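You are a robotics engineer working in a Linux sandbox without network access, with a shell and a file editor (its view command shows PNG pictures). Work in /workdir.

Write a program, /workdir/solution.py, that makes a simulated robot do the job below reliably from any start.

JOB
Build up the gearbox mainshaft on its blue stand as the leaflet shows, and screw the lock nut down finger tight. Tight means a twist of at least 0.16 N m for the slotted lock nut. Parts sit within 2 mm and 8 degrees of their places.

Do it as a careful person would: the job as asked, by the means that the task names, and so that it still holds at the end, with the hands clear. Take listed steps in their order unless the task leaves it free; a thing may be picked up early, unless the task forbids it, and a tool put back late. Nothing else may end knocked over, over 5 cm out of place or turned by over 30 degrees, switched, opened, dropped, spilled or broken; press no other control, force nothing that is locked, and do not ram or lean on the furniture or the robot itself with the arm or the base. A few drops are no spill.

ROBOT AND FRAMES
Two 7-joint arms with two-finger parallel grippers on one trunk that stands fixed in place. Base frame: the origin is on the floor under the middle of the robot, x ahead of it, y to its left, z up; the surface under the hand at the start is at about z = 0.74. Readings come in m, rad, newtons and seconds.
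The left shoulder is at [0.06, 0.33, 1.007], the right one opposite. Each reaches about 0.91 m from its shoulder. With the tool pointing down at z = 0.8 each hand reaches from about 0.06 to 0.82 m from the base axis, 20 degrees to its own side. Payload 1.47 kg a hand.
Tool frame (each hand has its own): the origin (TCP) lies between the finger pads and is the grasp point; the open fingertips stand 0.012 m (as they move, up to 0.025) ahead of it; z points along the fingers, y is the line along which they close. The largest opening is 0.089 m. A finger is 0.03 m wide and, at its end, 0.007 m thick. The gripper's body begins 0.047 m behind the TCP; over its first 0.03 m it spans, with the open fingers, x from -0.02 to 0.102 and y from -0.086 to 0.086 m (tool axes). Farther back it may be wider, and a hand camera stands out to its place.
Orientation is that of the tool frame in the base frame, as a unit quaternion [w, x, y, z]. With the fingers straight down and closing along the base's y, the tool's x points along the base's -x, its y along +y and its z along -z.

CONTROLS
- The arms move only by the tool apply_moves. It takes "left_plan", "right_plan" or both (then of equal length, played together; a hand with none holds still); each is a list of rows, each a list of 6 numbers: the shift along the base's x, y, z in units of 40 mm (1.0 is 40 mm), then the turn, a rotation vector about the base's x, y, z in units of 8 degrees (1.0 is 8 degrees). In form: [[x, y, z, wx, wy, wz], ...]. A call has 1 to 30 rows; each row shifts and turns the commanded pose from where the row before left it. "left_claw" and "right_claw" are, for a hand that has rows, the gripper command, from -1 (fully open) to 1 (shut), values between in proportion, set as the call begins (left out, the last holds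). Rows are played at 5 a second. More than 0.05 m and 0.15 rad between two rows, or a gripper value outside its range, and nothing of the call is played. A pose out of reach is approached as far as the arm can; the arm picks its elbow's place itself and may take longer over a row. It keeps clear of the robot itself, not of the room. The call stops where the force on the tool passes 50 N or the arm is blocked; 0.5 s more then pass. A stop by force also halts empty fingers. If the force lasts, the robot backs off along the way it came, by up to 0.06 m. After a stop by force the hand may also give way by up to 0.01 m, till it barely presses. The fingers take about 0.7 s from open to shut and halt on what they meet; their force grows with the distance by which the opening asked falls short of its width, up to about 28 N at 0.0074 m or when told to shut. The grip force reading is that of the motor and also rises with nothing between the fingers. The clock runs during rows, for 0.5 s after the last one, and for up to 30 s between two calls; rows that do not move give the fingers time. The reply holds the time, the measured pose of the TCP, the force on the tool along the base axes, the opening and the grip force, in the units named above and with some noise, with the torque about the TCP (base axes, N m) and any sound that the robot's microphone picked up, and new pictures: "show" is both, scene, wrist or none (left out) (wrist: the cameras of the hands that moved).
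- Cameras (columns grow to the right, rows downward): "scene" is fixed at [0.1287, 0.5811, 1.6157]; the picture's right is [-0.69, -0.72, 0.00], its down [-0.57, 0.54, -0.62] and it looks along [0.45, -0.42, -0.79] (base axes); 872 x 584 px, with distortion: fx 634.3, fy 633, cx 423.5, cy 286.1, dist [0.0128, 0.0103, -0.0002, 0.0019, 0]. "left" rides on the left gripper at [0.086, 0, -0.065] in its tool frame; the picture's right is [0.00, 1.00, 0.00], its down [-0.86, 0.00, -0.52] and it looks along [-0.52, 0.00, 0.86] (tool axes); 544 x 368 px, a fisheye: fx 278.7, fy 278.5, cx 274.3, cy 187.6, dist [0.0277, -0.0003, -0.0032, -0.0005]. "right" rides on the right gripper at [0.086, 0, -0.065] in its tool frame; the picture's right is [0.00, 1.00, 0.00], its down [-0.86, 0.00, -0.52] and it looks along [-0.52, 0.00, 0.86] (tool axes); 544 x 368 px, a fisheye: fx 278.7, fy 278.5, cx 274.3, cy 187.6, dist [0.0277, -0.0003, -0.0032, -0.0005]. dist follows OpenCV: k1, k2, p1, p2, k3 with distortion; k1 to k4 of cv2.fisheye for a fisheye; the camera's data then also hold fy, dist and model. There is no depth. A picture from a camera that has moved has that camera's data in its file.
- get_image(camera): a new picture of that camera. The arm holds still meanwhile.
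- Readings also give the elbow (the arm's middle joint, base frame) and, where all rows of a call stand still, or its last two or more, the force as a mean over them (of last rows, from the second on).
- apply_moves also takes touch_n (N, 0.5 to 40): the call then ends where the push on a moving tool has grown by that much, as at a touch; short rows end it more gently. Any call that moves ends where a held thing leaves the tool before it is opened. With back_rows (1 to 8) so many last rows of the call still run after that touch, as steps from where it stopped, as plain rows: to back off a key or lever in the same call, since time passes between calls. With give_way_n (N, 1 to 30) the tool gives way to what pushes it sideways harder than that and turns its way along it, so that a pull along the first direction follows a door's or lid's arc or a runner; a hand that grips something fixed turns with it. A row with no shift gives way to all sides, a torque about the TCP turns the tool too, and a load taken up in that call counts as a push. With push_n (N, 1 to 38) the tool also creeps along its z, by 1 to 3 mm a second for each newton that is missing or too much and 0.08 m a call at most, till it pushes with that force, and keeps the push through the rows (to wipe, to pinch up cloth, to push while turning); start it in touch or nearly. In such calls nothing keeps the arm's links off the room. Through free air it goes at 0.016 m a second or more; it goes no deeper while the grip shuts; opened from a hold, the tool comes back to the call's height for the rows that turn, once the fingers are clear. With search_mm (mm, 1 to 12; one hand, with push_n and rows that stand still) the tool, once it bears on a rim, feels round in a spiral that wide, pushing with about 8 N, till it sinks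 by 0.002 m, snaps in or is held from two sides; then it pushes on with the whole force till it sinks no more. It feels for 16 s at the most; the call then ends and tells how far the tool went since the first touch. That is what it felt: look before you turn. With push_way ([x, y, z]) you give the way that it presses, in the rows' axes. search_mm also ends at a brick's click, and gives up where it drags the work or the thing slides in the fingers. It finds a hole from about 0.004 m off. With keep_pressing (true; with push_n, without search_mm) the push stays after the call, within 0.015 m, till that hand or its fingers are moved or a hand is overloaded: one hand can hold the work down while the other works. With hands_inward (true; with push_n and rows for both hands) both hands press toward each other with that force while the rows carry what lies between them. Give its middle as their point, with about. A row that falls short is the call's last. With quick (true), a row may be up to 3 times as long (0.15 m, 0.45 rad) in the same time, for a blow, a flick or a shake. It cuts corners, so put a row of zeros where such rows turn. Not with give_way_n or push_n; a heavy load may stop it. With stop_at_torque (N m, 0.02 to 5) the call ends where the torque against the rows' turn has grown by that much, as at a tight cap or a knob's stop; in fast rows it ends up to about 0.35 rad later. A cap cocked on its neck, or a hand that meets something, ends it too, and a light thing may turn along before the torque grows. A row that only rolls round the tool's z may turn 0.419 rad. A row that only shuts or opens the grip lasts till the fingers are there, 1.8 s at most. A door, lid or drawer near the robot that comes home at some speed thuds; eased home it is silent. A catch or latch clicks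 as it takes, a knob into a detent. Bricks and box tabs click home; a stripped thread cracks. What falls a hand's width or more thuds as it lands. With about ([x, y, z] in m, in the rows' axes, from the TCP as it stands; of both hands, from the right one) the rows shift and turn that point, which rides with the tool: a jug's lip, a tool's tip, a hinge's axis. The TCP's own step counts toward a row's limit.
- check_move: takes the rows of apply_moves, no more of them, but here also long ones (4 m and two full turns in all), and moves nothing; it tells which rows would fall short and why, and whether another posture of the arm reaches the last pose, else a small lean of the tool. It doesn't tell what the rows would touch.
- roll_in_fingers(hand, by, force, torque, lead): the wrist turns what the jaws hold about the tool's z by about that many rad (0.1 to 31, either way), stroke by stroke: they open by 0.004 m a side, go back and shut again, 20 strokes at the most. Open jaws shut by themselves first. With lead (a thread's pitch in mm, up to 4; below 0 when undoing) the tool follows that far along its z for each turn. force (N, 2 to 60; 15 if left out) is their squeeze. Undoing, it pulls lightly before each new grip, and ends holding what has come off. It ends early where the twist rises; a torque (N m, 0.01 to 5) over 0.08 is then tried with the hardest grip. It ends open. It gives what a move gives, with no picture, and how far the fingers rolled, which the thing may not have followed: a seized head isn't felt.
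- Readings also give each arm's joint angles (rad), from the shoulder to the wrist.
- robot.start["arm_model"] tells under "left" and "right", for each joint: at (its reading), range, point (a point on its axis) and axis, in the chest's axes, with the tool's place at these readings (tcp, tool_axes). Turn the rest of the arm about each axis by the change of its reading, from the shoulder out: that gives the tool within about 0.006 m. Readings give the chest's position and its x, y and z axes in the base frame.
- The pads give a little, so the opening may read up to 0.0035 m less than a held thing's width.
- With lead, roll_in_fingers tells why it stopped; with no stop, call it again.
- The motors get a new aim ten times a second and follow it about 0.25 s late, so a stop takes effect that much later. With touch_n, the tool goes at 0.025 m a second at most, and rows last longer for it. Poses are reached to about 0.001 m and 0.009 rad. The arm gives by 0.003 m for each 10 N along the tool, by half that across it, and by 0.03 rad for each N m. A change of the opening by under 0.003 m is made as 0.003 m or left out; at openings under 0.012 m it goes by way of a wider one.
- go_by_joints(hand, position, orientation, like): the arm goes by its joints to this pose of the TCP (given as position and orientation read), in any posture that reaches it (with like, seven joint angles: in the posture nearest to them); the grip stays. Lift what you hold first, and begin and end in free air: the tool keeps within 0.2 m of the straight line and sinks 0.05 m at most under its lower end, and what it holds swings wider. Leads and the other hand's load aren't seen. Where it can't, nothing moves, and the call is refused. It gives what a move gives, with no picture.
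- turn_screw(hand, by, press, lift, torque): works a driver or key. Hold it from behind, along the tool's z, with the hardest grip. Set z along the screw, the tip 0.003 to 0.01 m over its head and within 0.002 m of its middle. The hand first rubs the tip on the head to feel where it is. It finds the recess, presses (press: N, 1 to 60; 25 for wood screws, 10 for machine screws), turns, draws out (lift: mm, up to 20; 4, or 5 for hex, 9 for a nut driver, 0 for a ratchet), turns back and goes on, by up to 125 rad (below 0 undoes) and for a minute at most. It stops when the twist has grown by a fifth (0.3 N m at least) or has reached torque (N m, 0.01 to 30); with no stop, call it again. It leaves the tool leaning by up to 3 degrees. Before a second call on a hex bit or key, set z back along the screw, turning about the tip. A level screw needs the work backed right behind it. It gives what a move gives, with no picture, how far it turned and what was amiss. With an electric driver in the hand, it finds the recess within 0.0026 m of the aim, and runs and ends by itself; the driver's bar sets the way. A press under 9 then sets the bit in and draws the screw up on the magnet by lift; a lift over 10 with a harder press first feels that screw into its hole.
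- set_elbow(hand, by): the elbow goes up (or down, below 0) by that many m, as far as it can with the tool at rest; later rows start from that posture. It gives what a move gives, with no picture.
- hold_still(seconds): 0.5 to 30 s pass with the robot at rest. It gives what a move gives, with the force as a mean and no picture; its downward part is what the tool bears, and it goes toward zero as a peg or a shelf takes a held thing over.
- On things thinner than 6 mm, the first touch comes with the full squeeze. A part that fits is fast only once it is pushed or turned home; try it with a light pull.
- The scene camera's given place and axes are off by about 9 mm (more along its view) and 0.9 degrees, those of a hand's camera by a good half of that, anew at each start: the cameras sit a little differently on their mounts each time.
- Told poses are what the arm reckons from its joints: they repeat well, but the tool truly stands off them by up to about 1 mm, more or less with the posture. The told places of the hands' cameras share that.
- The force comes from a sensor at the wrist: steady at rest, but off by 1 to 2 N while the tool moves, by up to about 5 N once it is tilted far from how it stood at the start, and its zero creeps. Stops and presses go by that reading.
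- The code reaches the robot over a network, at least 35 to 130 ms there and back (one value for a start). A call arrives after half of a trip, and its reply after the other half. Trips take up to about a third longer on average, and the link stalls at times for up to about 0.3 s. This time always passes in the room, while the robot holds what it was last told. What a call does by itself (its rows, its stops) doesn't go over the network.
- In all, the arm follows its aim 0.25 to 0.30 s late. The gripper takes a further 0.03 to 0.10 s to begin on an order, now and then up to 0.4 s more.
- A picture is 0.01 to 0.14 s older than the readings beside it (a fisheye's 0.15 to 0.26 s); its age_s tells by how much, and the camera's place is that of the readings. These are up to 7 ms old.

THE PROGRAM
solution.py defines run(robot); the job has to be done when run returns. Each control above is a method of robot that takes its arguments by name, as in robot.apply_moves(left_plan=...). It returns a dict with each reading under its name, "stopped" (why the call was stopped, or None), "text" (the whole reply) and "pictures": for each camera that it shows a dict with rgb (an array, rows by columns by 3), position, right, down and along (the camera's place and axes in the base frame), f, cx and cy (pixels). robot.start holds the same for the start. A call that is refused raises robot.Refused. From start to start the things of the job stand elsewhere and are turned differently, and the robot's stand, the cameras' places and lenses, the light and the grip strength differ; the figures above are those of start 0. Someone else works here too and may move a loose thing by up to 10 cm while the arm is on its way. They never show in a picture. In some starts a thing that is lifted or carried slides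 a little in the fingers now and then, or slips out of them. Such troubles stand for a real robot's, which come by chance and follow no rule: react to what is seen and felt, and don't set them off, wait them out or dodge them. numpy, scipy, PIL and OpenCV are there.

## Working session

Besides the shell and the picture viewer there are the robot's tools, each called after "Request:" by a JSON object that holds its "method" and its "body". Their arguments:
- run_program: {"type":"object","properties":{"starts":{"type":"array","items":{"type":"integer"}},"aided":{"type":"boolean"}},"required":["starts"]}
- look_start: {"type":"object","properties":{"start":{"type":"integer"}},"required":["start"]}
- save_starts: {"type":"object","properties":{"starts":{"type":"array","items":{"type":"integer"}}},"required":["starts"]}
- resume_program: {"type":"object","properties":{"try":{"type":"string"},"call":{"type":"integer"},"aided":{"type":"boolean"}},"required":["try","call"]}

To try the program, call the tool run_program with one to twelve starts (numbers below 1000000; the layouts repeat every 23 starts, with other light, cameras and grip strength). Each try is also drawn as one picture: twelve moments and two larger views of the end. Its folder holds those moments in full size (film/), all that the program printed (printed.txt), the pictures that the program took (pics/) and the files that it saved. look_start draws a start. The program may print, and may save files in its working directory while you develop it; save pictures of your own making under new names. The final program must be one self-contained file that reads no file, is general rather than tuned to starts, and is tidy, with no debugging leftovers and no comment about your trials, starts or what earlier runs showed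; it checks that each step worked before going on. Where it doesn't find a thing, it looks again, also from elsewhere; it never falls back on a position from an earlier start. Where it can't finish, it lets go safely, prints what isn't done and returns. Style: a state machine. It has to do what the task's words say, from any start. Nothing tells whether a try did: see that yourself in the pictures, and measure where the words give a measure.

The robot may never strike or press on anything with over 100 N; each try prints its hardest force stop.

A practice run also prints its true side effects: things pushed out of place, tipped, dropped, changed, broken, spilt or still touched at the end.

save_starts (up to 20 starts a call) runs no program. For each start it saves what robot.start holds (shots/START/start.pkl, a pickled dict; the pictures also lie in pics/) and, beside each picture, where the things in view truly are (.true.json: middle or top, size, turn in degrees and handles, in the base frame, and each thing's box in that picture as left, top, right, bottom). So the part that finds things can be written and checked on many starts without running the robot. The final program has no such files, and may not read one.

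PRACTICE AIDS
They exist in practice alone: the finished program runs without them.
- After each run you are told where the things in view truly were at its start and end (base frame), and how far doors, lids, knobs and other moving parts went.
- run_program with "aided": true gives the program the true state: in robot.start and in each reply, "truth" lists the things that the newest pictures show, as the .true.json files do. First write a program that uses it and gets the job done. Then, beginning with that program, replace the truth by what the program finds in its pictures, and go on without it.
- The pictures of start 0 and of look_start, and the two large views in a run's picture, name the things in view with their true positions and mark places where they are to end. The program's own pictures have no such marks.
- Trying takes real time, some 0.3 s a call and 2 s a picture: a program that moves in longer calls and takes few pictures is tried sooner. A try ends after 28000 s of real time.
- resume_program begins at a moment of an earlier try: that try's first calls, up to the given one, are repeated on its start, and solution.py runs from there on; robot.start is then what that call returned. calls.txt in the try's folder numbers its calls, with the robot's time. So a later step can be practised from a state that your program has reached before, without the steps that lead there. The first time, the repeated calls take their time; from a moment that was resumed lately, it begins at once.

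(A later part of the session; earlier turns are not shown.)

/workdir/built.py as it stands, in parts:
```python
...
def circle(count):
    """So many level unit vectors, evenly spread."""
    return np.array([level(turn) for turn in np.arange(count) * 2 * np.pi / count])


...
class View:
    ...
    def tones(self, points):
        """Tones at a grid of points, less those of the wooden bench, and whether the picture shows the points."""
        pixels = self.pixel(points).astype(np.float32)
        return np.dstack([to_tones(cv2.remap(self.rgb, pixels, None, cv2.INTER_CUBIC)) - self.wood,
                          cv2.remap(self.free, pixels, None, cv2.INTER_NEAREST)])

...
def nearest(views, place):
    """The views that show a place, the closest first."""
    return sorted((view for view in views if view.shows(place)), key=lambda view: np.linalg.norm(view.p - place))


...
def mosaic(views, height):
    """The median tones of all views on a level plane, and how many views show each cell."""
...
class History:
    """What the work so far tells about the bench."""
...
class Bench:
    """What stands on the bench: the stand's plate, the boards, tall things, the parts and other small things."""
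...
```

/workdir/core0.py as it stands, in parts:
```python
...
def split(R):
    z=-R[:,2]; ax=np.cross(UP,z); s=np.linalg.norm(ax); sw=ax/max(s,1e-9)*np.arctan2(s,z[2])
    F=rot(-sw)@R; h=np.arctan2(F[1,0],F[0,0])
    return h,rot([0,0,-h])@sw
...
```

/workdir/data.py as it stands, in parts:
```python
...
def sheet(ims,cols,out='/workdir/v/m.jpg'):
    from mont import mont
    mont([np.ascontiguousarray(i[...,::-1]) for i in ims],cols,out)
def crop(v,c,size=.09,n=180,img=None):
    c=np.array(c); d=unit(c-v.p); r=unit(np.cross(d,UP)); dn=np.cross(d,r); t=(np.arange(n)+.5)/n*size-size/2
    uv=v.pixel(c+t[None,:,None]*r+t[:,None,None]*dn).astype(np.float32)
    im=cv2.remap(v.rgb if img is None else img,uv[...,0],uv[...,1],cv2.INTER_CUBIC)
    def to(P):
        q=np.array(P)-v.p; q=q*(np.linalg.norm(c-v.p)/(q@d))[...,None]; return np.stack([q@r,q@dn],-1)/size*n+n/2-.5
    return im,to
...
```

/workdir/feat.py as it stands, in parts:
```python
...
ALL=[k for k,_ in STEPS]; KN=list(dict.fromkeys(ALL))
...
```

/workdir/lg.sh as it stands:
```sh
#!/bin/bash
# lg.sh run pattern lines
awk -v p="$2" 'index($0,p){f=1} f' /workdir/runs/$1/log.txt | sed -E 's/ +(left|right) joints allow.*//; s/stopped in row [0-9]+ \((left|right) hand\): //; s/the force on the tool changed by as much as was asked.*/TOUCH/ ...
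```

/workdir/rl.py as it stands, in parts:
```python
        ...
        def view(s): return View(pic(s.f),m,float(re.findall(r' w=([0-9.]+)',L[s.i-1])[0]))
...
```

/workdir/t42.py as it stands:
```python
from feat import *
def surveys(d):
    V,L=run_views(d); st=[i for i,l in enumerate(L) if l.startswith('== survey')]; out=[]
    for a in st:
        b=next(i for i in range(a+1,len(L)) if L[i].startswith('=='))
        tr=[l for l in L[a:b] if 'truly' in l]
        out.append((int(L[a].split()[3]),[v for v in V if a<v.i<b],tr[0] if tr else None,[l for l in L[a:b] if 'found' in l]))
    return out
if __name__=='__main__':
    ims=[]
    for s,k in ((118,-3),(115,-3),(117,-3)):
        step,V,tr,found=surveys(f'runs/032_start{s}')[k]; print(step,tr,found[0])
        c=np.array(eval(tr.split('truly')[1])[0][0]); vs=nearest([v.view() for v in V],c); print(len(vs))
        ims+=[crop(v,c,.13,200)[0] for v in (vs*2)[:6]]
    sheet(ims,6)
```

Request:
{"method": "run_program", "body": {"starts": [115,116,117,118,119,120,121,122,123,124,125,126], "aided": true}}

```text
start 115: the program ran to its end; ended at 1824 s after 1193 calls; force stops 1, the hardest at 58 N; side effects: none; picture: runs/033_start115/film.png
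truly, at the start (base frame, m): bronze thrust washer middle [0.569, -0.072, 0.759], turned -88.0 degrees; large needle bearing middle [0.499, -0.073, 0.761], turned 48.0 degrees; large gear middle [0.42, 0.412, 0.753], turned 16.0 degrees; brass synchro ring middle [0.649, 0.021, 0.761], turned -88.0 degrees; splined hub middle [0.68, 0.441, 0.756], turned 151.0 degrees; grooved sleeve middle [0.558, 0.226, 0.75], turned 153.0 degrees; brass synchro ring middle [0.652, -0.069, 0.761], turned -88.0 degrees; small needle bearing middle [0.474, 0.151, 0.752], turned 167.0 degrees; medium gear middle [0.822, 0.471, 0.752], turned 168.0 degrees; black spacer middle [0.565, 0.118, 0.747], turned 68.0 degrees; small gear middle [0.354, 0.231, 0.749], turned 14.0 degrees; ball bearing middle [0.734, 0.143, 0.746], turned -108.0 degrees; steel washer middle [0.434, -0.078, 0.759], turned -88.0 degrees; slotted lock nut middle [0.712, 0.26, 0.746], turned 101.0 degrees
truly, at the end (base frame, m): large gear middle [0.64, 0.177, 0.8], turned 16.0 degrees; grooved sleeve middle [0.64, 0.177, 0.821], turned 111.0 degrees; brass synchro ring middle [0.641, 0.177, 0.832], turned -127.0 degrees; medium gear middle [0.641, 0.178, 0.841], turned 114.0 degrees; black spacer middle [0.64, 0.177, 0.86], turned -87.0 degrees; small gear middle [0.64, 0.177, 0.877], turned 58.0 degrees; ball bearing middle [0.64, 0.177, 0.892], turned 95.0 degrees; steel washer middle [0.64, 0.177, 0.899], turned 49.0 degrees; slotted lock nut middle [0.64, 0.177, 0.907], turned 90.0 degrees; parts board middle [0.635, 0.377, 0.751], turned -90.0 degrees
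bronze thrust washer: injected
bronze thrust washer: +0.1 mm from its seat
large needle bearing: it has moved
large needle bearing: -0.3 mm from its seat
large gear: -0.1 mm from its seat
brass synchro ring: injected
brass synchro ring: -0.4 mm from its seat
splined hub: -0.1 mm from its seat
grooved sleeve: -0.3 mm from its seat
brass synchro ring: -0.9 mm from its seat
small needle bearing: injected
small needle bearing: -0.1 mm from its seat
medium gear: +0.1 mm from its seat
black spacer: -0.0 mm from its seat
small gear: +0.1 mm from its seat
ball bearing: the ball bearing slipped out of the fingers
ball bearing: stopped on the way: stopped (left hand): the force on the tool passed its limit at 58 N (the readings are from after the stop); the commanded pose is now the measured one
ball bearing: +0.3 mm from its seat
steel washer: injected
steel washer: -0.2 mm from its seat
slotted lock nut: +9.9 mm from its seat
slotted lock nut: +0.8 mm from its seat
The mainshaft is built up and the lock nut is tight.

start 116: the program ran to its end; ended at 1396 s after 870 calls; force stops 0; side effects: none; picture: runs/033_start116/film.png
truly, at the start (base frame, m): bronze thrust washer middle [0.609, -0.153, 0.759], turned -99.0 degrees; large needle bearing middle [0.582, 0.005, 0.757], turned 49.0 degrees; large gear middle [0.56, 0.412, 0.761], turned -24.0 degrees; brass synchro ring middle [0.706, -0.078, 0.761], turned -99.0 degrees; splined hub middle [0.526, 0.162, 0.748], turned -155.0 degrees; grooved sleeve middle [0.466, 0.313, 0.758], turned 26.0 degrees; brass synchro ring middle [0.691, -0.167, 0.761], turned -99.0 degrees; small needle bearing middle [0.752, 0.109, 0.752], turned -143.0 degrees; medium gear middle [0.588, 0.282, 0.76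], turned 49.0 degrees; black spacer middle [0.711, 0.048, 0.747], turned -92.0 degrees; small gear middle [0.859, 0.371, 0.749], turned -23.0 degrees; ball bearing middle [0.545, 0.074, 0.746], turned -122.0 degrees; steel washer middle [0.476, -0.131, 0.759], turned -99.0 degrees; slotted lock nut middle [0.624, 0.193, 0.751], turned 17.0 degrees
truly, at the end (base frame, m): large gear middle [0.64, 0.127, 0.8], turned -29.0 degrees; grooved sleeve middle [0.64, 0.127, 0.821], turned -172.0 degrees; brass synchro ring middle [0.64, 0.127, 0.832], turned -121.0 degrees; medium gear middle [0.64, 0.127, 0.841], turned 45.0 degrees; black spacer middle [0.64, 0.127, 0.86], turned 116.0 degrees; small gear middle [0.64, 0.127, 0.877], turned -58.0 degrees; ball bearing middle [0.64, 0.127, 0.892], turned -133.0 degrees; steel washer middle [0.64, 0.127, 0.899], turned -50.0 degrees; slotted lock nut middle [0.64, 0.127, 0.907], turned 9.0 degrees; parts board middle [0.611, 0.345, 0.751], turned -84.0 degrees
bronze thrust washer: -0.1 mm from its seat
large needle bearing: -0.7 mm from its seat
large gear: -0.3 mm from its seat
brass synchro ring: -0.7 mm from its seat
splined hub: -0.2 mm from its seat
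grooved sleeve: injected
grooved sleeve: it is not where it was seen
grooved sleeve: -0.7 mm from its seat
brass synchro ring: -0.8 mm from its seat
small needle bearing: -0.4 mm from its seat
medium gear: -0.2 mm from its seat
black spacer: +0.0 mm from its seat
small gear: +0.1 mm from its seat
ball bearing: +0.1 mm from its seat
steel washer: +0.1 mm from its seat
slotted lock nut: it cannot be reached on its rim
slotted lock nut: +9.7 mm from its seat
slotted lock nut: +0.8 mm from its seat
The mainshaft is built up and the lock nut is tight.

start 117: the program ran to its end; ended at 1617 s after 1045 calls; force stops 0; side effects: none; picture: runs/033_start117/film.png
truly, at the start (base frame, m): bronze thrust washer middle [0.617, -0.1, 0.759], turned -100.0 degrees; large needle bearing middle [0.738, 0.16, 0.753], turned -77.0 degrees; large gear middle [0.671, 0.454, 0.761], turned 103.0 degrees; brass synchro ring middle [0.714, -0.026, 0.761], turned -100.0 degrees; splined hub middle [0.526, 0.179, 0.748], turned -88.0 degrees; grooved sleeve middle [0.472, 0.344, 0.756], turned 165.0 degrees; brass synchro ring middle [0.698, -0.115, 0.761], turned -100.0 degrees; small needle bearing middle [0.658, 0.019, 0.76], turned 146.0 degrees; medium gear middle [0.367, 0.38, 0.752], turned 93.0 degrees; black spacer middle [0.616, -0.164, 0.752], turned -1.0 degrees; small gear middle [0.771, 0.469, 0.757], turned -38.0 degrees; ball bearing middle [0.436, 0.143, 0.746], turned -37.0 degrees; steel washer middle [0.484, -0.076, 0.759], turned -100.0 degrees; slotted lock nut middle [0.63, 0.245, 0.746], turned 18.0 degrees
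truly, at the end (base frame, m): large gear middle [0.64, 0.177, 0.8], turned 91.0 degrees; grooved sleeve middle [0.64, 0.177, 0.821], turned -172.0 degrees; brass synchro ring middle [0.64, 0.177, 0.832], turned -118.0 degrees; medium gear middle [0.64, 0.177, 0.841], turned 120.0 degrees; black spacer middle [0.64, 0.177, 0.86], turned 4.0 degrees; small gear middle [0.64, 0.177, 0.877], turned -62.0 degrees; ball bearing middle [0.64, 0.177, 0.892], turned -7.0 degrees; steel washer middle [0.64, 0.177, 0.899], turned -45.0 degrees; slotted lock nut middle [0.64, 0.177, 0.907], turned -6.0 degrees; parts board middle [0.635, 0.377, 0.751], turned -90.0 degrees
bronze thrust washer: -0.3 mm from its seat
large needle bearing: injected
large needle bearing: -0.3 mm from its seat
large gear: -0.2 mm from its seat
brass synchro ring: -0.2 mm from its seat
splined hub: -0.1 mm from its seat
grooved sleeve: -0.7 mm from its seat
brass synchro ring: injected
brass synchro ring: -0.2 mm from its seat
small needle bearing: -0.1 mm from its seat
medium gear: -0.2 mm from its seat
black spacer: injected
black spacer: the fingers did not close on it
black spacer: +0.2 mm from its seat
small gear: +0.1 mm from its seat
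ball bearing: +0.2 mm from its seat
steel washer: -0.0 mm from its seat
slotted lock nut: injected
slotted lock nut: +9.9 mm from its seat
slotted lock nut: +0.8 mm from its seat
The mainshaft is built up and the lock nut is tight.

start 118: the program ran to its end; ended at 2327 s after 1505 calls; force stops 0; side effects: none; picture: runs/033_start118/film.png
truly, at the start (base frame, m): bronze thrust washer middle [0.66, -0.068, 0.759], turned -90.0 degrees; large needle bearing middle [0.416, 0.133, 0.753], turned 128.0 degrees; large gear middle [0.768, 0.474, 0.759], turned 97.0 degrees; brass synchro ring middle [0.743, 0.022, 0.761], turned -90.0 degrees; splined hub middle [0.491, 0.194, 0.748], turned 95.0 degrees; grooved sleeve middle [0.735, 0.204, 0.75], turned 113.0 degrees; brass synchro ring middle [0.743, -0.068, 0.761], turned -90.0 degrees; small needle bearing middle [0.552, 0.198, 0.752], turned 170.0 degrees; medium gear middle [0.587, 0.548, 0.752], turned 172.0 degrees; black spacer middle [0.702, -0.161, 0.747], turned -108.0 degrees; small gear middle [0.472, 0.268, 0.756], turned 150.0 degrees; ball bearing middle [0.585, -0.104, 0.754], turned -2.0 degrees; steel washer middle [0.525, -0.068, 0.759], turned -90.0 degrees; slotted lock nut middle [0.615, 0.348, 0.754], turned -170.0 degrees; yellow hose middle [0.558, -0.343, 0.743]
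truly, at the end (base frame, m): large gear middle [0.64, 0.177, 0.8], turned 31.0 degrees; grooved sleeve middle [0.64, 0.177, 0.821], turned 92.0 degrees; brass synchro ring middle [0.64, 0.177, 0.832], turned 153.0 degrees; medium gear middle [0.64, 0.177, 0.841], turned 13.0 degrees; black spacer middle [0.64, 0.177, 0.86], turned -129.0 degrees; small gear middle [0.64, 0.177, 0.877], turned -178.0 degrees; ball bearing middle [0.64, 0.177, 0.892], turned 32.0 degrees; steel washer middle [0.64, 0.177, 0.899], turned -46.0 degrees; slotted lock nut middle [0.64, 0.177, 0.907], turned 168.0 degrees; parts board middle [0.611, 0.374, 0.751], turned -89.0 degrees
bronze thrust washer: -0.1 mm from its seat
large needle bearing: it has moved
large needle bearing: the large needle bearing slipped out of the fingers
large needle bearing: -0.6 mm from its seat
large gear: injected
large gear: it is not where it was seen
large gear: it is not where it was seen
large gear: -0.2 mm from its seat
brass synchro ring: -0.5 mm from its seat
splined hub: -0.3 mm from its seat
grooved sleeve: -0.5 mm from its seat
brass synchro ring: -0.6 mm from its seat
small needle bearing: -0.2 mm from its seat
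medium gear: injected
medium gear: it is not where it was seen
medium gear: the medium gear slipped out of the fingers
medium gear: it is not where it was seen
medium gear: neither hand can reach it
medium gear: it is not on the shaft
medium gear: the medium gear slipped out of the fingers
medium gear: -0.2 mm from its seat
black spacer: -0.2 mm from its seat
small gear: injected
small gear: +0.0 mm from its seat
ball bearing: +0.1 mm from its seat
steel washer: -0.0 mm from its seat
slotted lock nut: injected
slotted lock nut: +10.0 mm from its seat
slotted lock nut: +0.9 mm from its seat
The mainshaft is built up and the lock nut is tight.

start 119: the program ran to its end; ended at 1978 s after 1246 calls; force stops 0; side effects: none; picture: runs/033_start119/film.png
truly, at the start (base frame, m): bronze thrust washer middle [0.53, -0.125, 0.759], turned -93.0 degrees; large needle bearing middle [0.452, 0.141, 0.753], turned -167.0 degrees; large gear middle [0.545, 0.167, 0.753], turned 94.0 degrees; brass synchro ring middle [0.617, -0.039, 0.761], turned -93.0 degrees; splined hub middle [0.471, 0.376, 0.753], turned -88.0 degrees; grooved sleeve middle [0.766, 0.121, 0.75], turned 125.0 degrees; brass synchro ring middle [0.613, -0.129, 0.761], turned -93.0 degrees; small needle bearing middle [0.374, 0.017, 0.76], turned 35.0 degrees; medium gear middle [0.656, 0.464, 0.752], turned 25.0 degrees; black spacer middle [0.434, -0.039, 0.755], turned 26.0 degrees; small gear middle [0.526, 0.457, 0.749], turned 134.0 degrees; ball bearing middle [0.627, -0.263, 0.746], turned -11.0 degrees; steel washer middle [0.395, -0.118, 0.759], turned -93.0 degrees; slotted lock nut middle [0.764, 0.462, 0.746], turned -18.0 degrees
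truly, at the end (base frame, m): large gear middle [0.64, 0.127, 0.8], turned 15.0 degrees; brass synchro ring middle [0.64, 0.127, 0.81], turned -136.0 degrees; grooved sleeve middle [0.64, 0.127, 0.821], turned 89.0 degrees; brass synchro ring middle [0.64, 0.127, 0.832], turned -113.0 degrees; medium gear middle [0.64, 0.127, 0.841], turned -138.0 degrees; black spacer middle [0.64, 0.127, 0.86], turned 87.0 degrees; small gear middle [0.64, 0.127, 0.877], turned 118.0 degrees; ball bearing middle [0.64, 0.127, 0.892], turned -2.0 degrees; steel washer middle [0.64, 0.127, 0.899], turned -54.0 degrees; slotted lock nut middle [0.64, 0.127, 0.907], turned 43.0 degrees
bronze thrust washer: injected
bronze thrust washer: -0.1 mm from its seat
large needle bearing: -0.6 mm from its seat
large gear: the large gear slipped out of the fingers
large gear: injected
large gear: -0.3 mm from its seat
brass synchro ring: -0.7 mm from its seat
splined hub: -0.3 mm from its seat
grooved sleeve: injected
grooved sleeve: -0.7 mm from its seat
brass synchro ring: -0.9 mm from its seat
small needle bearing: the small needle bearing slipped out of the fingers
small needle bearing: -0.4 mm from its seat
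medium gear: injected
medium gear: the medium gear slipped out of the fingers
medium gear: the medium gear slipped out of the fingers
medium gear: -0.2 mm from its seat
black spacer: -0.2 mm from its seat
small gear: +0.3 mm from its seat
ball bearing: +0.0 mm from its seat
steel washer: +0.1 mm from its seat
slotted lock nut: injected
slotted lock nut: +11.2 mm from its seat
slotted lock nut: +0.8 mm from its seat
The mainshaft is built up and the lock nut is tight.

start 120: the program ran to its end; ended at 1713 s after 1085 calls; force stops 0; side effects: none; picture: runs/033_start120/film.png
truly, at the start (base frame, m): bronze thrust washer middle [0.66, -0.168, 0.759], turned -90.0 degrees; large needle bearing middle [0.397, 0.101, 0.753], turned -140.0 degrees; large gear middle [0.742, 0.253, 0.761], turned 96.0 degrees; brass synchro ring middle [0.743, -0.078, 0.761], turned -90.0 degrees; splined hub middle [0.494, 0.062, 0.748], turned -11.0 degrees; grooved sleeve middle [0.746, 0.158, 0.755], turned 45.0 degrees; brass synchro ring middle [0.743, -0.168, 0.761], turned -90.0 degrees; small needle bearing middle [0.727, 0.032, 0.752], turned 159.0 degrees; medium gear middle [0.61, 0.437, 0.752], turned 169.0 degrees; black spacer middle [0.614, 0.004, 0.747], turned -116.0 degrees; small gear middle [0.412, 0.217, 0.749], turned -125.0 degrees; ball bearing middle [0.749, -0.272, 0.746], turned -47.0 degrees; steel washer middle [0.525, -0.168, 0.759], turned -90.0 degrees; slotted lock nut middle [0.653, 0.246, 0.754], turned 33.0 degrees
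truly, at the end (base frame, m): large gear middle [0.641, 0.077, 0.8], turned 85.0 degrees; brass synchro ring middle [0.64, 0.077, 0.832], turned -162.0 degrees; grooved sleeve middle [0.64, 0.077, 0.821], turned 31.0 degrees; medium gear middle [0.64, 0.077, 0.841], turned 113.0 degrees; black spacer middle [0.64, 0.077, 0.86], turned 75.0 degrees; small gear middle [0.64, 0.077, 0.877], turned -58.0 degrees; ball bearing middle [0.64, 0.077, 0.892], turned -133.0 degrees; steel washer middle [0.64, 0.077, 0.899], turned -114.0 degrees; slotted lock nut middle [0.64, 0.077, 0.907], turned 23.0 degrees
bronze thrust washer: it is not where it was seen
bronze thrust washer: -0.0 mm from its seat
large needle bearing: injected
large needle bearing: -0.4 mm from its seat
large gear: -0.1 mm from its seat
brass synchro ring: injected
brass synchro ring: -0.4 mm from its seat
splined hub: injected
splined hub: the splined hub slipped out of the fingers
splined hub: -0.0 mm from its seat
grooved sleeve: -0.4 mm from its seat
brass synchro ring: -0.1 mm from its seat
small needle bearing: -0.0 mm from its seat
medium gear: +0.3 mm from its seat
black spacer: +0.1 mm from its seat
small gear: +0.4 mm from its seat
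ball bearing: +0.6 mm from its seat
steel washer: injected
steel washer: it is not on the shaft
steel washer: +0.4 mm from its seat
slotted lock nut: +10.0 mm from its seat
slotted lock nut: +1.0 mm from its seat
The mainshaft is built up and the lock nut is tight.

start 121: the program ran to its end; ended at 1008 s after 614 calls; force stops 0; side effects: none; picture: runs/033_start121/film.png
truly, at the start (base frame, m): bronze thrust washer middle [0.612, -0.171, 0.759], turned -92.0 degrees; large needle bearing middle [0.703, -0.276, 0.753], turned -24.0 degrees; large gear middle [0.674, 0.334, 0.761], turned 69.0 degrees; brass synchro ring middle [0.697, -0.084, 0.761], turned -92.0 degrees; splined hub middle [0.622, 0.462, 0.748], turned 164.0 degrees; grooved sleeve middle [0.527, 0.058, 0.75], turned 33.0 degrees; brass synchro ring middle [0.695, -0.174, 0.761], turned -92.0 degrees; small needle bearing middle [0.559, -0.049, 0.76], turned 72.0 degrees; medium gear middle [0.578, 0.309, 0.76], turned 36.0 degrees; black spacer middle [0.746, 0.132, 0.747], turned -103.0 degrees; small gear middle [0.627, 0.17, 0.755], turned 130.0 degrees; ball bearing middle [0.755, 0.049, 0.746], turned 57.0 degrees; steel washer middle [0.477, -0.167, 0.759], turned -92.0 degrees; slotted lock nut middle [0.468, 0.18, 0.746], turned 143.0 degrees
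truly, at the end (base frame, m): bronze thrust washer middle [0.64, 0.077, 0.785], turned -120.0 degrees; large needle bearing middle [0.816, 0.08, 0.756], turned 137.0 degrees; large gear middle [0.674, 0.334, 0.761], turned 69.0 degrees; brass synchro ring middle [0.697, -0.084, 0.761], turned -92.0 degrees; splined hub middle [0.622, 0.462, 0.748], turned 164.0 degrees; grooved sleeve middle [0.527, 0.058, 0.75], turned 33.0 degrees; brass synchro ring middle [0.695, -0.174, 0.761], turned -92.0 degrees; small needle bearing middle [0.559, -0.049, 0.76], turned 72.0 degrees; medium gear middle [0.578, 0.309, 0.76], turned 36.0 degrees; black spacer middle [0.745, 0.133, 0.747], turned -101.0 degrees; small gear middle [0.627, 0.17, 0.755], turned 130.0 degrees; ball bearing middle [0.755, 0.049, 0.746], turned 57.0 degrees; steel washer middle [0.477, -0.167, 0.759], turned -92.0 degrees; slotted lock nut middle [0.468, 0.18, 0.746], turned 143.0 degrees
bronze thrust washer: -0.5 mm from its seat
large needle bearing: injected
large needle bearing: it has moved
large needle bearing: it is not where it was seen
large needle bearing: it is not where it was seen
large needle bearing: it is not where it was seen
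large needle bearing: it is not on the shaft
large needle bearing: it is not where it was seen
large needle bearing: it is not where it was seen
large needle bearing: the fingers met something on their way down
large needle bearing: the fingers met something on their way down
large needle bearing: it is not where it was seen
Not done: large needle bearing, large gear, brass synchro ring, splined hub, grooved sleeve, brass synchro ring, small needle bearing, medium gear, black spacer, small gear, ball bearing, steel washer, slotted lock nut

start 122: the program ran to its end; ended at 1174 s after 659 calls; force stops 0; side effects: none; picture: runs/033_start122/film.png
truly, at the start (base frame, m): bronze thrust washer middle [0.676, -0.087, 0.759], turned -88.0 degrees; large needle bearing middle [0.63, -0.154, 0.757], turned 173.0 degrees; large gear middle [0.706, 0.538, 0.758], turned 66.0 degrees; brass synchro ring middle [0.755, 0.006, 0.761], turned -88.0 degrees; splined hub middle [0.751, 0.228, 0.748], turned -39.0 degrees; grooved sleeve middle [0.646, 0.247, 0.757], turned -84.0 degrees; brass synchro ring middle [0.759, -0.084, 0.761], turned -88.0 degrees; small needle bearing middle [0.553, 0.122, 0.752], turned -164.0 degrees; medium gear middle [0.578, 0.396, 0.76], turned 77.0 degrees; black spacer middle [0.343, 0.065, 0.747], turned -150.0 degrees; small gear middle [0.536, 0.199, 0.749], turned -29.0 degrees; ball bearing middle [0.442, 0.154, 0.746], turned -7.0 degrees; steel washer middle [0.541, -0.091, 0.759], turned -88.0 degrees; slotted lock nut middle [0.727, 0.159, 0.746], turned 76.0 degrees
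truly, at the end (base frame, m): bronze thrust washer middle [0.64, 0.177, 0.785], turned -118.0 degrees; large needle bearing middle [0.64, 0.177, 0.8], turned 157.0 degrees; large gear middle [0.751, 0.719, 0.772], turned -125.0 degrees; brass synchro ring middle [0.755, 0.006, 0.761], turned -88.0 degrees; splined hub middle [0.751, 0.228, 0.748], turned -39.0 degrees; grooved sleeve middle [0.647, 0.274, 0.75], turned -133.0 degrees; brass synchro ring middle [0.759, -0.084, 0.761], turned -88.0 degrees; small needle bearing middle [0.553, 0.122, 0.752], turned -164.0 degrees; medium gear middle [0.578, 0.396, 0.76], turned 77.0 degrees; black spacer middle [0.343, 0.065, 0.747], turned -150.0 degrees; small gear middle [0.536, 0.199, 0.749], turned -29.0 degrees; ball bearing middle [0.442, 0.154, 0.746], turned -7.0 degrees; steel washer middle [0.541, -0.091, 0.759], turned -88.0 degrees; slotted lock nut middle [0.727, 0.159, 0.746], turned 76.0 degrees; parts board middle [0.554, 0.415, 0.751], turned -79.0 degrees
bronze thrust washer: it is not where it was seen
bronze thrust washer: -0.0 mm from its seat
large needle bearing: -0.4 mm from its seat
large gear: injected
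large gear: it is not where it was seen
large gear: it is not where it was seen
large gear: neither hand can reach it
large gear: neither hand can reach it
large gear: it is not on the shaft
large gear: it is not where it was seen
large gear: it is not where it was seen
large gear: it is not where it was seen
large gear: it is not where it was seen
large gear: it is not where it was seen
Not done: large gear, brass synchro ring, splined hub, grooved sleeve, brass synchro ring, small needle bearing, medium gear, black spacer, small gear, ball bearing, steel washer, slotted lock nut

start 123: the program ran to its end; ended at 1672 s after 1073 calls; force stops 0; side effects: none; picture: runs/033_start123/film.png
truly, at the start (base frame, m): bronze thrust washer middle [0.66, 0.032, 0.759], turned -90.0 degrees; large needle bearing middle [0.334, 0.13, 0.753], turned -88.0 degrees; large gear middle [0.438, 0.497, 0.753], turned 130.0 degrees; brass synchro ring middle [0.743, 0.122, 0.761], turned -90.0 degrees; splined hub middle [0.663, 0.554, 0.756], turned -175.0 degrees; grooved sleeve middle [0.546, 0.251, 0.75], turned 39.0 degrees; brass synchro ring middle [0.743, 0.032, 0.761], turned -90.0 degrees; small needle bearing middle [0.41, 0.196, 0.752], turned 162.0 degrees; medium gear middle [0.439, 0.366, 0.752], turned -11.0 degrees; black spacer middle [0.787, -0.049, 0.747], turned 11.0 degrees; small gear middle [0.769, 0.259, 0.749], turned 7.0 degrees; ball bearing middle [0.427, 0.278, 0.746], turned 10.0 degrees; steel washer middle [0.525, 0.032, 0.759], turned -90.0 degrees; slotted lock nut middle [0.725, 0.349, 0.746], turned 90.0 degrees
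truly, at the end (base frame, m): large gear middle [0.64, 0.277, 0.8], turned 100.0 degrees; grooved sleeve middle [0.64, 0.277, 0.821], turned -9.0 degrees; brass synchro ring middle [0.64, 0.277, 0.832], turned -136.0 degrees; medium gear middle [0.64, 0.277, 0.841], turned -28.0 degrees; black spacer middle [0.64, 0.277, 0.86], turned -17.0 degrees; small gear middle [0.64, 0.277, 0.877], turned -2.0 degrees; ball bearing middle [0.64, 0.277, 0.892], turned 51.0 degrees; steel washer middle [0.64, 0.277, 0.899], turned 159.0 degrees; slotted lock nut middle [0.64, 0.277, 0.907], turned 3.0 degrees
bronze thrust washer: injected
bronze thrust washer: +0.0 mm from its seat
large needle bearing: -0.2 mm from its seat
large gear: -0.2 mm from its seat
brass synchro ring: injected
brass synchro ring: -0.3 mm from its seat
splined hub: -0.1 mm from its seat
grooved sleeve: -0.5 mm from its seat
brass synchro ring: -0.1 mm from its seat
small needle bearing: -0.1 mm from its seat
medium gear: injected
medium gear: -0.2 mm from its seat
black spacer: -0.0 mm from its seat
small gear: +0.1 mm from its seat
ball bearing: the ball bearing slipped out of the fingers
ball bearing: +0.1 mm from its seat
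steel washer: injected
steel washer: -0.0 mm from its seat
slotted lock nut: injected
slotted lock nut: +9.7 mm from its seat
slotted lock nut: +0.8 mm from its seat
The mainshaft is built up and the lock nut is tight.

start 124: the program ran to its end; ended at 1609 s after 1031 calls; force stops 0; side effects: ms gear l was dropped, not set down; ms sleeve was dropped, not set down; ms bearing was dropped, not set down; ms spacer was dropped, not set down; picture: runs/033_start124/film.png
truly, at the start (base frame, m): bronze thrust washer middle [0.66, -0.118, 0.759], turned -90.0 degrees; large needle bearing middle [0.534, 0.056, 0.753], turned -140.0 degrees; large gear middle [0.765, 0.412, 0.761], turned 40.0 degrees; brass synchro ring middle [0.743, -0.028, 0.761], turned -90.0 degrees; splined hub middle [0.71, 0.157, 0.748], turned -3.0 degrees; grooved sleeve middle [0.555, 0.491, 0.75], turned -21.0 degrees; brass synchro ring middle [0.743, -0.118, 0.761], turned -90.0 degrees; small needle bearing middle [0.77, 0.088, 0.752], turned -108.0 degrees; medium gear middle [0.5, 0.165, 0.752], turned -90.0 degrees; black spacer middle [0.384, 0.044, 0.747], turned -152.0 degrees; small gear middle [0.505, 0.396, 0.757], turned 95.0 degrees; ball bearing middle [0.404, -0.085, 0.746], turned 136.0 degrees; steel washer middle [0.525, -0.118, 0.759], turned -90.0 degrees; slotted lock nut middle [0.461, 0.28, 0.746], turned 116.0 degrees
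truly, at the end (base frame, m): large gear middle [0.64, 0.127, 0.8], turned 3.0 degrees; grooved sleeve middle [0.64, 0.127, 0.821], turned 91.0 degrees; brass synchro ring middle [0.64, 0.127, 0.832], turned 159.0 degrees; medium gear middle [0.64, 0.127, 0.841], turned -82.0 degrees; black spacer middle [0.64, 0.127, 0.86], turned 159.0 degrees; small gear middle [0.64, 0.127, 0.877], turned 62.0 degrees; ball bearing middle [0.64, 0.127, 0.892], turned -110.0 degrees; steel washer middle [0.64, 0.127, 0.899], turned -88.0 degrees; slotted lock nut middle [0.64, 0.127, 0.907], turned -175.0 degrees
bronze thrust washer: -0.2 mm from its seat
large needle bearing: -0.6 mm from its seat
large gear: injected
large gear: -0.5 mm from its seat
brass synchro ring: -0.5 mm from its seat
splined hub: -0.2 mm from its seat
grooved sleeve: injected
grooved sleeve: it has moved
grooved sleeve: -0.7 mm from its seat
brass synchro ring: -0.6 mm from its seat
small needle bearing: -0.3 mm from its seat
medium gear: -0.2 mm from its seat
black spacer: injected
black spacer: -0.1 mm from its seat
small gear: injected
small gear: -0.2 mm from its seat
ball bearing: injected
ball bearing: the ball bearing slipped out of the fingers
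ball bearing: -0.1 mm from its seat
steel washer: -0.2 mm from its seat
slotted lock nut: +9.5 mm from its seat
slotted lock nut: +0.8 mm from its seat
The mainshaft is built up and the lock nut is tight.

start 125: the program ran to its end; ended at 1152 s after 681 calls; force stops 0; side effects: none; picture: runs/033_start125/film.png
truly, at the start (base frame, m): bronze thrust washer middle [0.61, -0.115, 0.759], turned -98.0 degrees; large needle bearing middle [0.657, 0.086, 0.753], turned 95.0 degrees; large gear middle [0.846, 0.46, 0.753], turned 85.0 degrees; brass synchro ring middle [0.704, -0.037, 0.761], turned -98.0 degrees; splined hub middle [0.61, 0.285, 0.756], turned -176.0 degrees; grooved sleeve middle [0.617, 0.384, 0.758], turned -34.0 degrees; brass synchro ring middle [0.692, -0.126, 0.761], turned -98.0 degrees; small needle bearing middle [0.438, 0.117, 0.752], turned 99.0 degrees; medium gear middle [0.576, 0.166, 0.757], turned 75.0 degrees; black spacer middle [0.808, -0.164, 0.747], turned 159.0 degrees; small gear middle [0.434, 0.351, 0.749], turned 34.0 degrees; ball bearing middle [0.773, 0.126, 0.746], turned 95.0 degrees; steel washer middle [0.476, -0.096, 0.759], turned -98.0 degrees; slotted lock nut middle [0.536, 0.432, 0.754], turned 15.0 degrees
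truly, at the end (base frame, m): bronze thrust washer middle [0.64, 0.177, 0.785], turned -123.0 degrees; large needle bearing middle [0.64, 0.177, 0.8], turned 31.0 degrees; large gear middle [0.946, 0.445, 0.753], turned 82.0 degrees; brass synchro ring middle [0.704, -0.037, 0.761], turned -98.0 degrees; splined hub middle [0.61, 0.285, 0.756], turned -176.0 degrees; grooved sleeve middle [0.617, 0.384, 0.758], turned -34.0 degrees; brass synchro ring middle [0.692, -0.126, 0.761], turned -98.0 degrees; small needle bearing middle [0.438, 0.117, 0.752], turned 99.0 degrees; medium gear middle [0.576, 0.166, 0.757], turned 75.0 degrees; black spacer middle [0.808, -0.164, 0.747], turned 159.0 degrees; small gear middle [0.434, 0.351, 0.749], turned 34.0 degrees; ball bearing middle [0.773, 0.126, 0.746], turned 95.0 degrees; steel washer middle [0.476, -0.096, 0.759], turned -98.0 degrees; slotted lock nut middle [0.536, 0.432, 0.754], turned 15.0 degrees; parts board middle [0.635, 0.377, 0.751], turned -90.0 degrees
bronze thrust washer: +0.1 mm from its seat
large needle bearing: injected
large needle bearing: -0.4 mm from its seat
large gear: it has moved
large gear: it is not where it was seen
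large gear: it is not where it was seen
large gear: it is not where it was seen
large gear: the fingers did not close on it
large gear: it is not on the shaft
large gear: neither hand can reach it
large gear: it is not where it was seen
large gear: it is not where it was seen
large gear: the fingers did not close on it
Not done: large gear, brass synchro ring, splined hub, grooved sleeve, brass synchro ring, small needle bearing, medium gear, black spacer, small gear, ball bearing, steel washer, slotted lock nut

start 126: the program ran to its end; ended at 2292 s after 1508 calls; force stops 0; side effects: none; picture: runs/033_start126/film.png
truly, at the start (base frame, m): bronze thrust washer middle [0.673, -0.165, 0.759], turned -90.0 degrees; large needle bearing middle [0.564, 0.06, 0.756], turned -94.0 degrees; large gear middle [0.747, 0.056, 0.753], turned -180.0 degrees; brass synchro ring middle [0.756, -0.075, 0.761], turned -90.0 degrees; splined hub middle [0.624, 0.242, 0.756], turned 135.0 degrees; grooved sleeve middle [0.571, 0.453, 0.75], turned -53.0 degrees; brass synchro ring middle [0.756, -0.165, 0.761], turned -90.0 degrees; small needle bearing middle [0.535, -0.013, 0.756], turned -128.0 degrees; medium gear middle [0.52, 0.291, 0.76], turned -122.0 degrees; black spacer middle [0.531, 0.09, 0.747], turned -113.0 degrees; small gear middle [0.459, 0.04, 0.749], turned -94.0 degrees; ball bearing middle [0.411, -0.132, 0.746], turned -80.0 degrees; steel washer middle [0.538, -0.166, 0.759], turned -90.0 degrees; slotted lock nut middle [0.509, 0.148, 0.754], turned -170.0 degrees
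truly, at the end (base frame, m): large gear middle [0.64, 0.077, 0.8], turned 173.0 degrees; grooved sleeve middle [0.64, 0.077, 0.821], turned -132.0 degrees; brass synchro ring middle [0.64, 0.077, 0.832], turned -108.0 degrees; medium gear middle [0.64, 0.077, 0.841], turned -104.0 degrees; black spacer middle [0.64, 0.077, 0.86], turned -77.0 degrees; small gear middle [0.64, 0.077, 0.877], turned -58.0 degrees; ball bearing middle [0.64, 0.077, 0.892], turned -21.0 degrees; steel washer middle [0.64, 0.077, 0.899], turned -127.0 degrees; slotted lock nut middle [0.64, 0.077, 0.907], turned -152.0 degrees
bronze thrust washer: it is not where it was seen
bronze thrust washer: injected
bronze thrust washer: +0.0 mm from its seat
large needle bearing: the large needle bearing slipped out of the fingers
large needle bearing: it has moved
large needle bearing: -0.5 mm from its seat
large gear: +0.0 mm from its seat
brass synchro ring: -0.5 mm from its seat
splined hub: the splined hub slipped out of the fingers
splined hub: -0.2 mm from its seat
grooved sleeve: it has moved
grooved sleeve: -0.1 mm from its seat
brass synchro ring: it is not where it was seen
brass synchro ring: it is not where it was seen
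brass synchro ring: injected
brass synchro ring: the fingers did not close on it
brass synchro ring: -0.9 mm from its seat
small needle bearing: -0.6 mm from its seat
medium gear: +0.1 mm from its seat
black spacer: injected
black spacer: -0.0 mm from its seat
small gear: injected
small gear: +0.3 mm from its seat
ball bearing: +0.3 mm from its seat
steel washer: injected
steel washer: -0.2 mm from its seat
slotted lock nut: +9.9 mm from its seat
slotted lock nut: +0.7 mm from its seat
The mainshaft is built up and the lock nut is tight.
```

```bash
cd /workdir; g(){ grep -E '^(==|!!|\*\*|   truly|   measure|   grasp|   found '"$2"')' runs/033_start$1/log.txt | awk -v p="$3" 'index($0,p){f=1} f' | grep -vE '^== (recover|locate|survey)|^!! (locate|pick)' | cut -c1-150 | head -$4; }; g 125 'large gear' 'step 2 large' 48; echo; g 121 'large needle' 'inject' 40; ./lg.sh 033_start115 '!! thread: the ball' 16 230
```

```text
   measure large gear at [0.8456 0.4611 0.753 ] tilt 0.0 score 0.38 | err [-0.4  1.1  0. ] true tilt 0 yaw 85.0
== pick step 2 large gear attempts 0 t=329 cpu=82 real=613
   grasp left lean 50 open 0.081 cost 0.38 p [0.8425 0.4642 0.7671] y [-0.7  -0.71  0.  ]
   measure large gear at [0.8456 0.4611 0.753 ] tilt 0.0 score 0.15 | err [-98.4  16.1   0. ] true tilt 0 yaw 82.0
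   found large gear [ 0.5281 -0.4609  0.7768] 35 -0.46 
   truly [([0.944, 0.445, 0.753], 0, 82.0)]
!! measure: it is not where it was seen
   found large gear [0.907  0.4333 0.761 ] 24 -0.79 INV
   truly [([0.944, 0.445, 0.753], 0, 82.0)]
!! measure: it is not where it was seen
   found large gear [ 0.7677 -0.3943  0.7619] 18 -0.58 
   truly [([0.944, 0.445, 0.753], 0, 82.0)]
!! measure: it is not where it was seen
   found large gear [ 0.5496 -0.4626  0.7732] 27 -0.43 
   truly [([0.944, 0.445, 0.753], 0, 82.0)]
   measure large gear at [ 0.5483 -0.4624  0.7743] tilt 30.8 score 0.02 | err [-395.7 -907.4   21.3] true tilt 0 yaw 82.0
== pick step 2 large gear attempts 4 t=648 cpu=178 real=1088
   grasp left None
   grasp right lean 50 open 0.081 cost 0.89 p [ 0.5453 -0.4666  0.7881] y [-0.78 -0.52 -0.33]
== check step 2 large gear attempts 5 t=677 cpu=180 real=1110
   found large gear [0.9316 0.4431 0.7625] 3 -0.03 
   truly [([0.944, 0.445, 0.753], 0, 82.0)]
   measure large gear at [0.9432 0.4464 0.753 ] tilt 0.0 score 0.43 | err [-0.8  1.4  0. ] true tilt 0 yaw 82.0
== pick step 2 large gear attempts 6 t=771 cpu=208 real=1228
   grasp left None
   grasp right None
== drag step 2 large gear attempts 6 t=771 cpu=208 real=1228
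   found large gear [ 0.7484 -0.4052  0.7819] 109 -0.15 
   truly [([0.946, 0.445, 0.753], 0, 82.0)]
   measure large gear at [ 0.7543 -0.4104  0.7812] tilt 117.9 score 0.10 | err [-191.7 -855.4   28.2] true tilt 0 yaw 82.0
== pick step 2 large gear attempts 7 t=878 cpu=242 real=1404
   grasp left None
   grasp right None
== drag step 2 large gear attempts 7 t=878 cpu=242 real=1404
!! drag: neither hand can reach it
   found large gear [0.9108 0.4188 0.781 ] 113 -0.45 
   truly [([0.946, 0.445, 0.753], 0, 82.0)]
!! measure: it is not where it was seen
   found large gear [0.6126 0.2346 0.7789] 100 -0.5 INV
   truly [([0.946, 0.445, 0.753], 0, 82.0)]
!! measure: it is not where it was seen
   found large gear [ 0.5641 -0.5003  0.7775] 133 -0.39 
   truly [([0.946, 0.445, 0.753], 0, 82.0)]
   measure large gear at [ 0.5757 -0.498   0.7753] tilt 116.5 score 0.25 | err [-370.3 -943.    22.3] true tilt 0 yaw 82.0
== pick step 2 large gear attempts 10 t=1133 cpu=338 real=1761
   grasp left None
   grasp right lean -117 open 0.081 cost 7.12 p [ 0.5757 -0.498   0.7899] y [-1.    0.03  0.  ]
== give_up step 2 large gear attempts 11 t=1147 cpu=339 real=1771

** inject drop large needle bearing
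** dropping at [0.7662 0.1028 0.8742]
   found large needle bearing [0.7519 0.0511 0.7592] 73 0.18 
   truly [([0.816, 0.08, 0.756], 90, 137.0)]
   measure large needle bearing at [0.7502 0.0512 0.753 ] tilt 0.0 score 0.25 | err [-65.8 -28.8  -3. ] true tilt 90 yaw 137.0
== pick step 1 large needle bearing attempts 1 t=291 cpu=60 real=517
   grasp left lean 50 open 0.048 cost 0.41 p [0.7498 0.0593 0.7702] y [-1.   -0.05  0.  ]
   measure large needle bearing at [0.7525 0.0535 0.7527] tilt 8.2 score 0.22 | err [-63.5 -26.5  -3.3] true tilt 90 yaw 137.0
   found large needle bearing [ 0.5992 -0.4556  0.766 ] 132 -0.8 
   truly [([0.816, 0.08, 0.756], 90, 137.0)]
!! measure: it is not where it was seen
   found large needle bearing [ 0.6103 -0.1711  0.7547] 91 -0.71 
   truly [([0.816, 0.08, 0.756], 90, 137.0)]
!! measure: it is not where it was seen
   found large needle bearing [ 0.2351 -0.4025  0.7591] 37 -0.38 
   truly [([0.816, 0.08, 0.756], 90, 137.0)]
!! measure: it is not where it was seen
== check step 1 large needle bearing attempts 5 t=568 cpu=153 real=969
   found large needle bearing [ 0.5599 -0.4744  0.7583] 35 -0.72 
   truly [([0.816, 0.08, 0.756], 90, 137.0)]
!! measure: it is not where it was seen
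   found large needle bearing [0.5775 0.3102 0.7579] 6 0.2 
   truly [([0.816, 0.08, 0.756], 90, 137.0)]
!! measure: it is not where it was seen
   found large needle bearing [0.6749 0.3352 0.7603] 7 0.26 
   truly [([0.816, 0.08, 0.756], 90, 137.0)]
   measure large needle bearing at [0.6727 0.3343 0.761 ] tilt 0.0 score 0.14 | err [-143.3  254.3    5. ] true tilt 90 yaw 137.0
== pick step 1 large needle bearing attempts 8 t=809 cpu=209 real=1224
   grasp left lean 50 open 0.048 cost 0.70 p [0.6742 0.3422 0.7782] y [-0.98  0.19 -0.  ]
   measure large needle bearing at [0.6741 0.3339 0.761 ] tilt 0.0 score 0.16 | err [-141.9  253.9    5. ] true tilt 90 yaw 137.0
   grasp left lean 50 open 0.048 cost 0.66 p [0.6755 0.3418 0.7782] y [-0.98  0.17 -0.  ]
   found large needle bearing [0.673  0.3355 0.7594] 5 0.22 
   truly [([0.816, 0.08, 0.756], 90, 137.0)]
   measure large needle bearing at [0.6729 0.3338 0.761 ] tilt 0.0 score 0.11 | err [-143.1  253.8    5. ] true tilt 90 yaw 137.0
== pick step 1 large needle bearing attempts 9 t=910 cpu=235 real=1375
   grasp left lean 50 open 0.048 cost 0.70 p [0.6747 0.3417 0.7782] y [-0.97  0.22 -0.  ]
   measure large needle bearing at [0.6743 0.3343 0.761 ] tilt 0.0 score 0.18 | err [-141.7  254.3    5. ] true tilt 90 yaw 137.0
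   grasp left lean 50 open 0.048 cost 0.66 p [0.6754 0.3422 0.7782] y [-0.99  0.14 -0.  ]
   found large needle bearing [ 0.6019 -0.4136  0.7626] 121 -0.82 
   truly [([0.816, 0.08, 0.756], 90, 137.0)]
```

View /workdir/runs/033_start125/film.png

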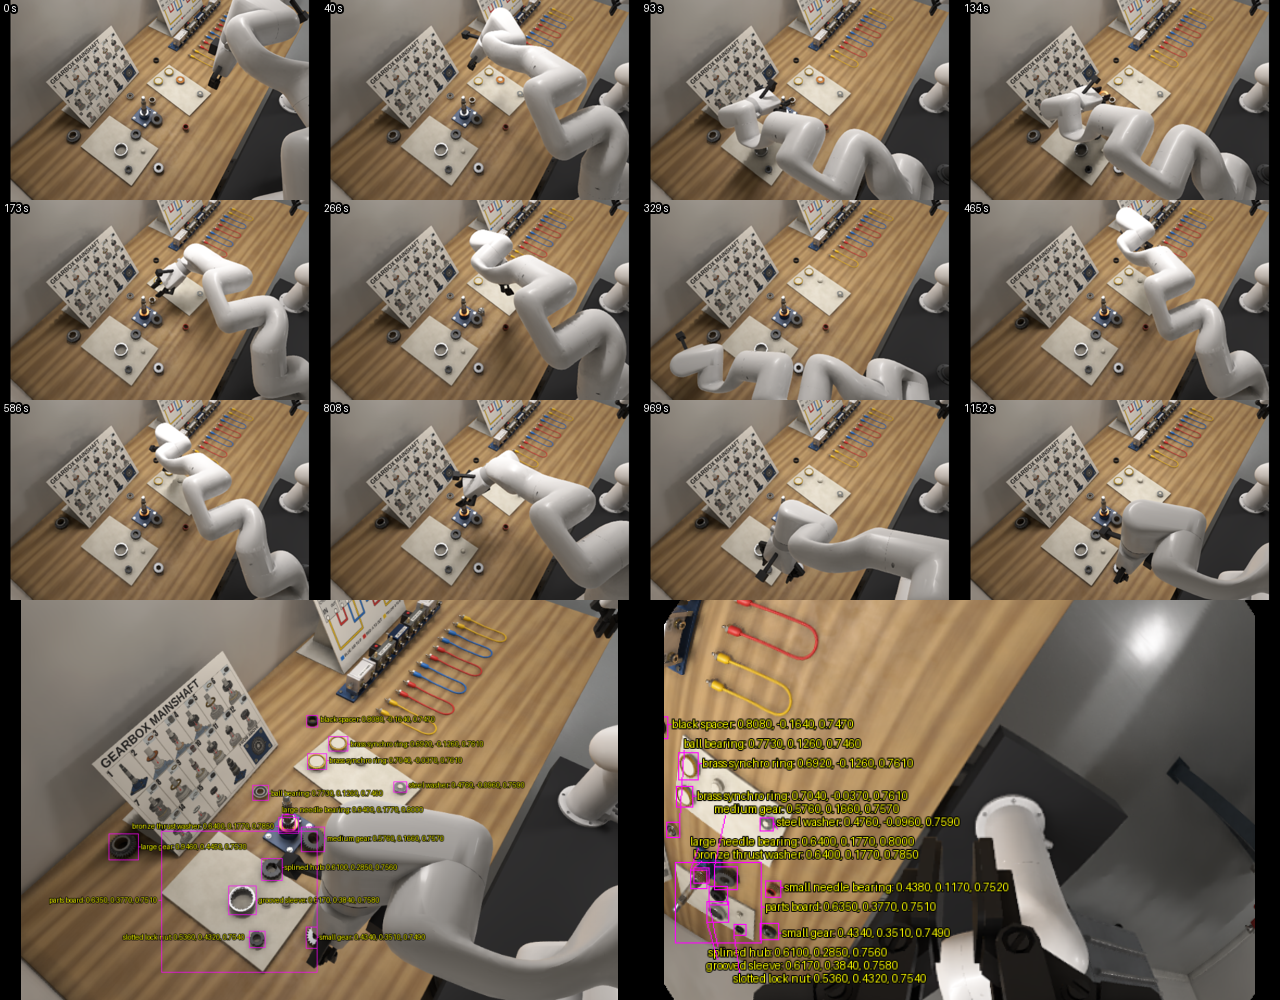

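```bash
cd /workdir; cat > t48.py <<'EOF'
from t42 import *
ims=[]
for d,k in (('runs/033_start125',3),('runs/033_start121',2),('runs/033_start122',3)):
    S=surveys(d); step,V,tr,found=S[k]; vs=[v.view() for v in V]; c=np.array(eval(tr.split('truly')[1])[-1][0]); print(tr,len(nearest(vs,c)))
    Bench.identify=lambda *a:[]
    B=Bench(vs,ALL[step:],History()); tones,count=mosaic(vs,BOARD)
    im=np.dstack([tones[...,0]-.5*tones[...,1],tones[...,0]+.3*tones[...,2]-.1,tones[...,0]+.5*tones[...,1]-.4]); im=np.uint8(np.clip(150*np.exp(im),0,255)*(count>0)[...,None])
    im[abs(B.tall)<.003]=(255,0,0); im[(count==1)&(np.indices(count.shape).sum(0)%4==0)]=(0,0,255); ij=((c[:2]-CORNER)/CELL).astype(int); cv2.circle(im,(int(ij[1]),int(ij[0])),22,(0,255,0),1)
    im=im[::-1,::-1]; cr=[crop(v,c,.16,210)[0] for v in (nearest(vs,c)*4)[:4]] or [np.zeros((210,210,3),np.uint8)]*4
    ims.append(np.hstack([im,np.vstack([np.hstack(cr[:2]),np.hstack(cr[2:])])]))
sheet(ims,1)
EOF
python3 t48.py; grep -n -A14 'ball bearing slipped' runs/033_start115/log.txt | cut -c1-210 | head -24; grep -A14 '== drag step 2 large gear attempts 6' runs/033_start125/log.txt | cut -c1-330 | tail -8
```

```text
   truly [([0.944, 0.445, 0.753], 0, 82.0)] 3
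   truly [([0.816, 0.08, 0.756], 90, 137.0)] 7
   truly [([0.751, 0.719, 0.772], 90, -125.0)] 2
  #481 t=786.6 l apply_ {'d': [0.0, 0.0, 55.0, 0.0, 0.0, 0.0], 'n': 2} -> p=[0.8919 0.514  0.8231] w=0.0000 F=[-0.3  1.6  1.6] T=[-0.06  0.18 -0.17] 
== survey step 2 large gear attempts 7 t=787 cpu=209 real=1241
  #482 t=788.0 l apply_ {'left_claw': -1.0, 'd': [0.0, 0.0, 0.0, 0.0, 0.0, 0.0], 'n': 1} -> p=[0.892  0.514  0.8234] w=0.0888 F=[-0.4  1.7  1.6] T=[-0.06  0.17 -0.19] 
  #483 t=791.1 l go_by_ {} -> p=[0.7415 0.48   1.0446] w=0.0888 F=[-0.3  1.6  1.6] T=[-0.05  0.17 -0.18] 
  #484 t=794.3 l go_by_ {} -> p=[0.677  0.2203 0.9972] w=0.0888 F=[0.1 0.8 1. ] T=[-0.03  0.04 -0.03] 
  #485 t=797.4 l go_by_ {} -> p=[0.5756 0.2226 0.9893] w=0.0888 F=[ 0.7 -0.3 -0.1] T=[0.06 0.1  0.03] 
  #486 t=798.2 l go_by_ {} -> p=[0.5757 0.2225 0.9893] w=0.0888 F=[ 0.6 -0.3  0. ] T=[0.06 0.09 0.02] 
  #487 t=799.3 l hold_s {'seconds': 0.5} -> p=[0.5757 0.2226 0.9893] w=0.0888 F=[ 0.5 -0.4  0. ] T=[0.07 0.07 0.02] 
```

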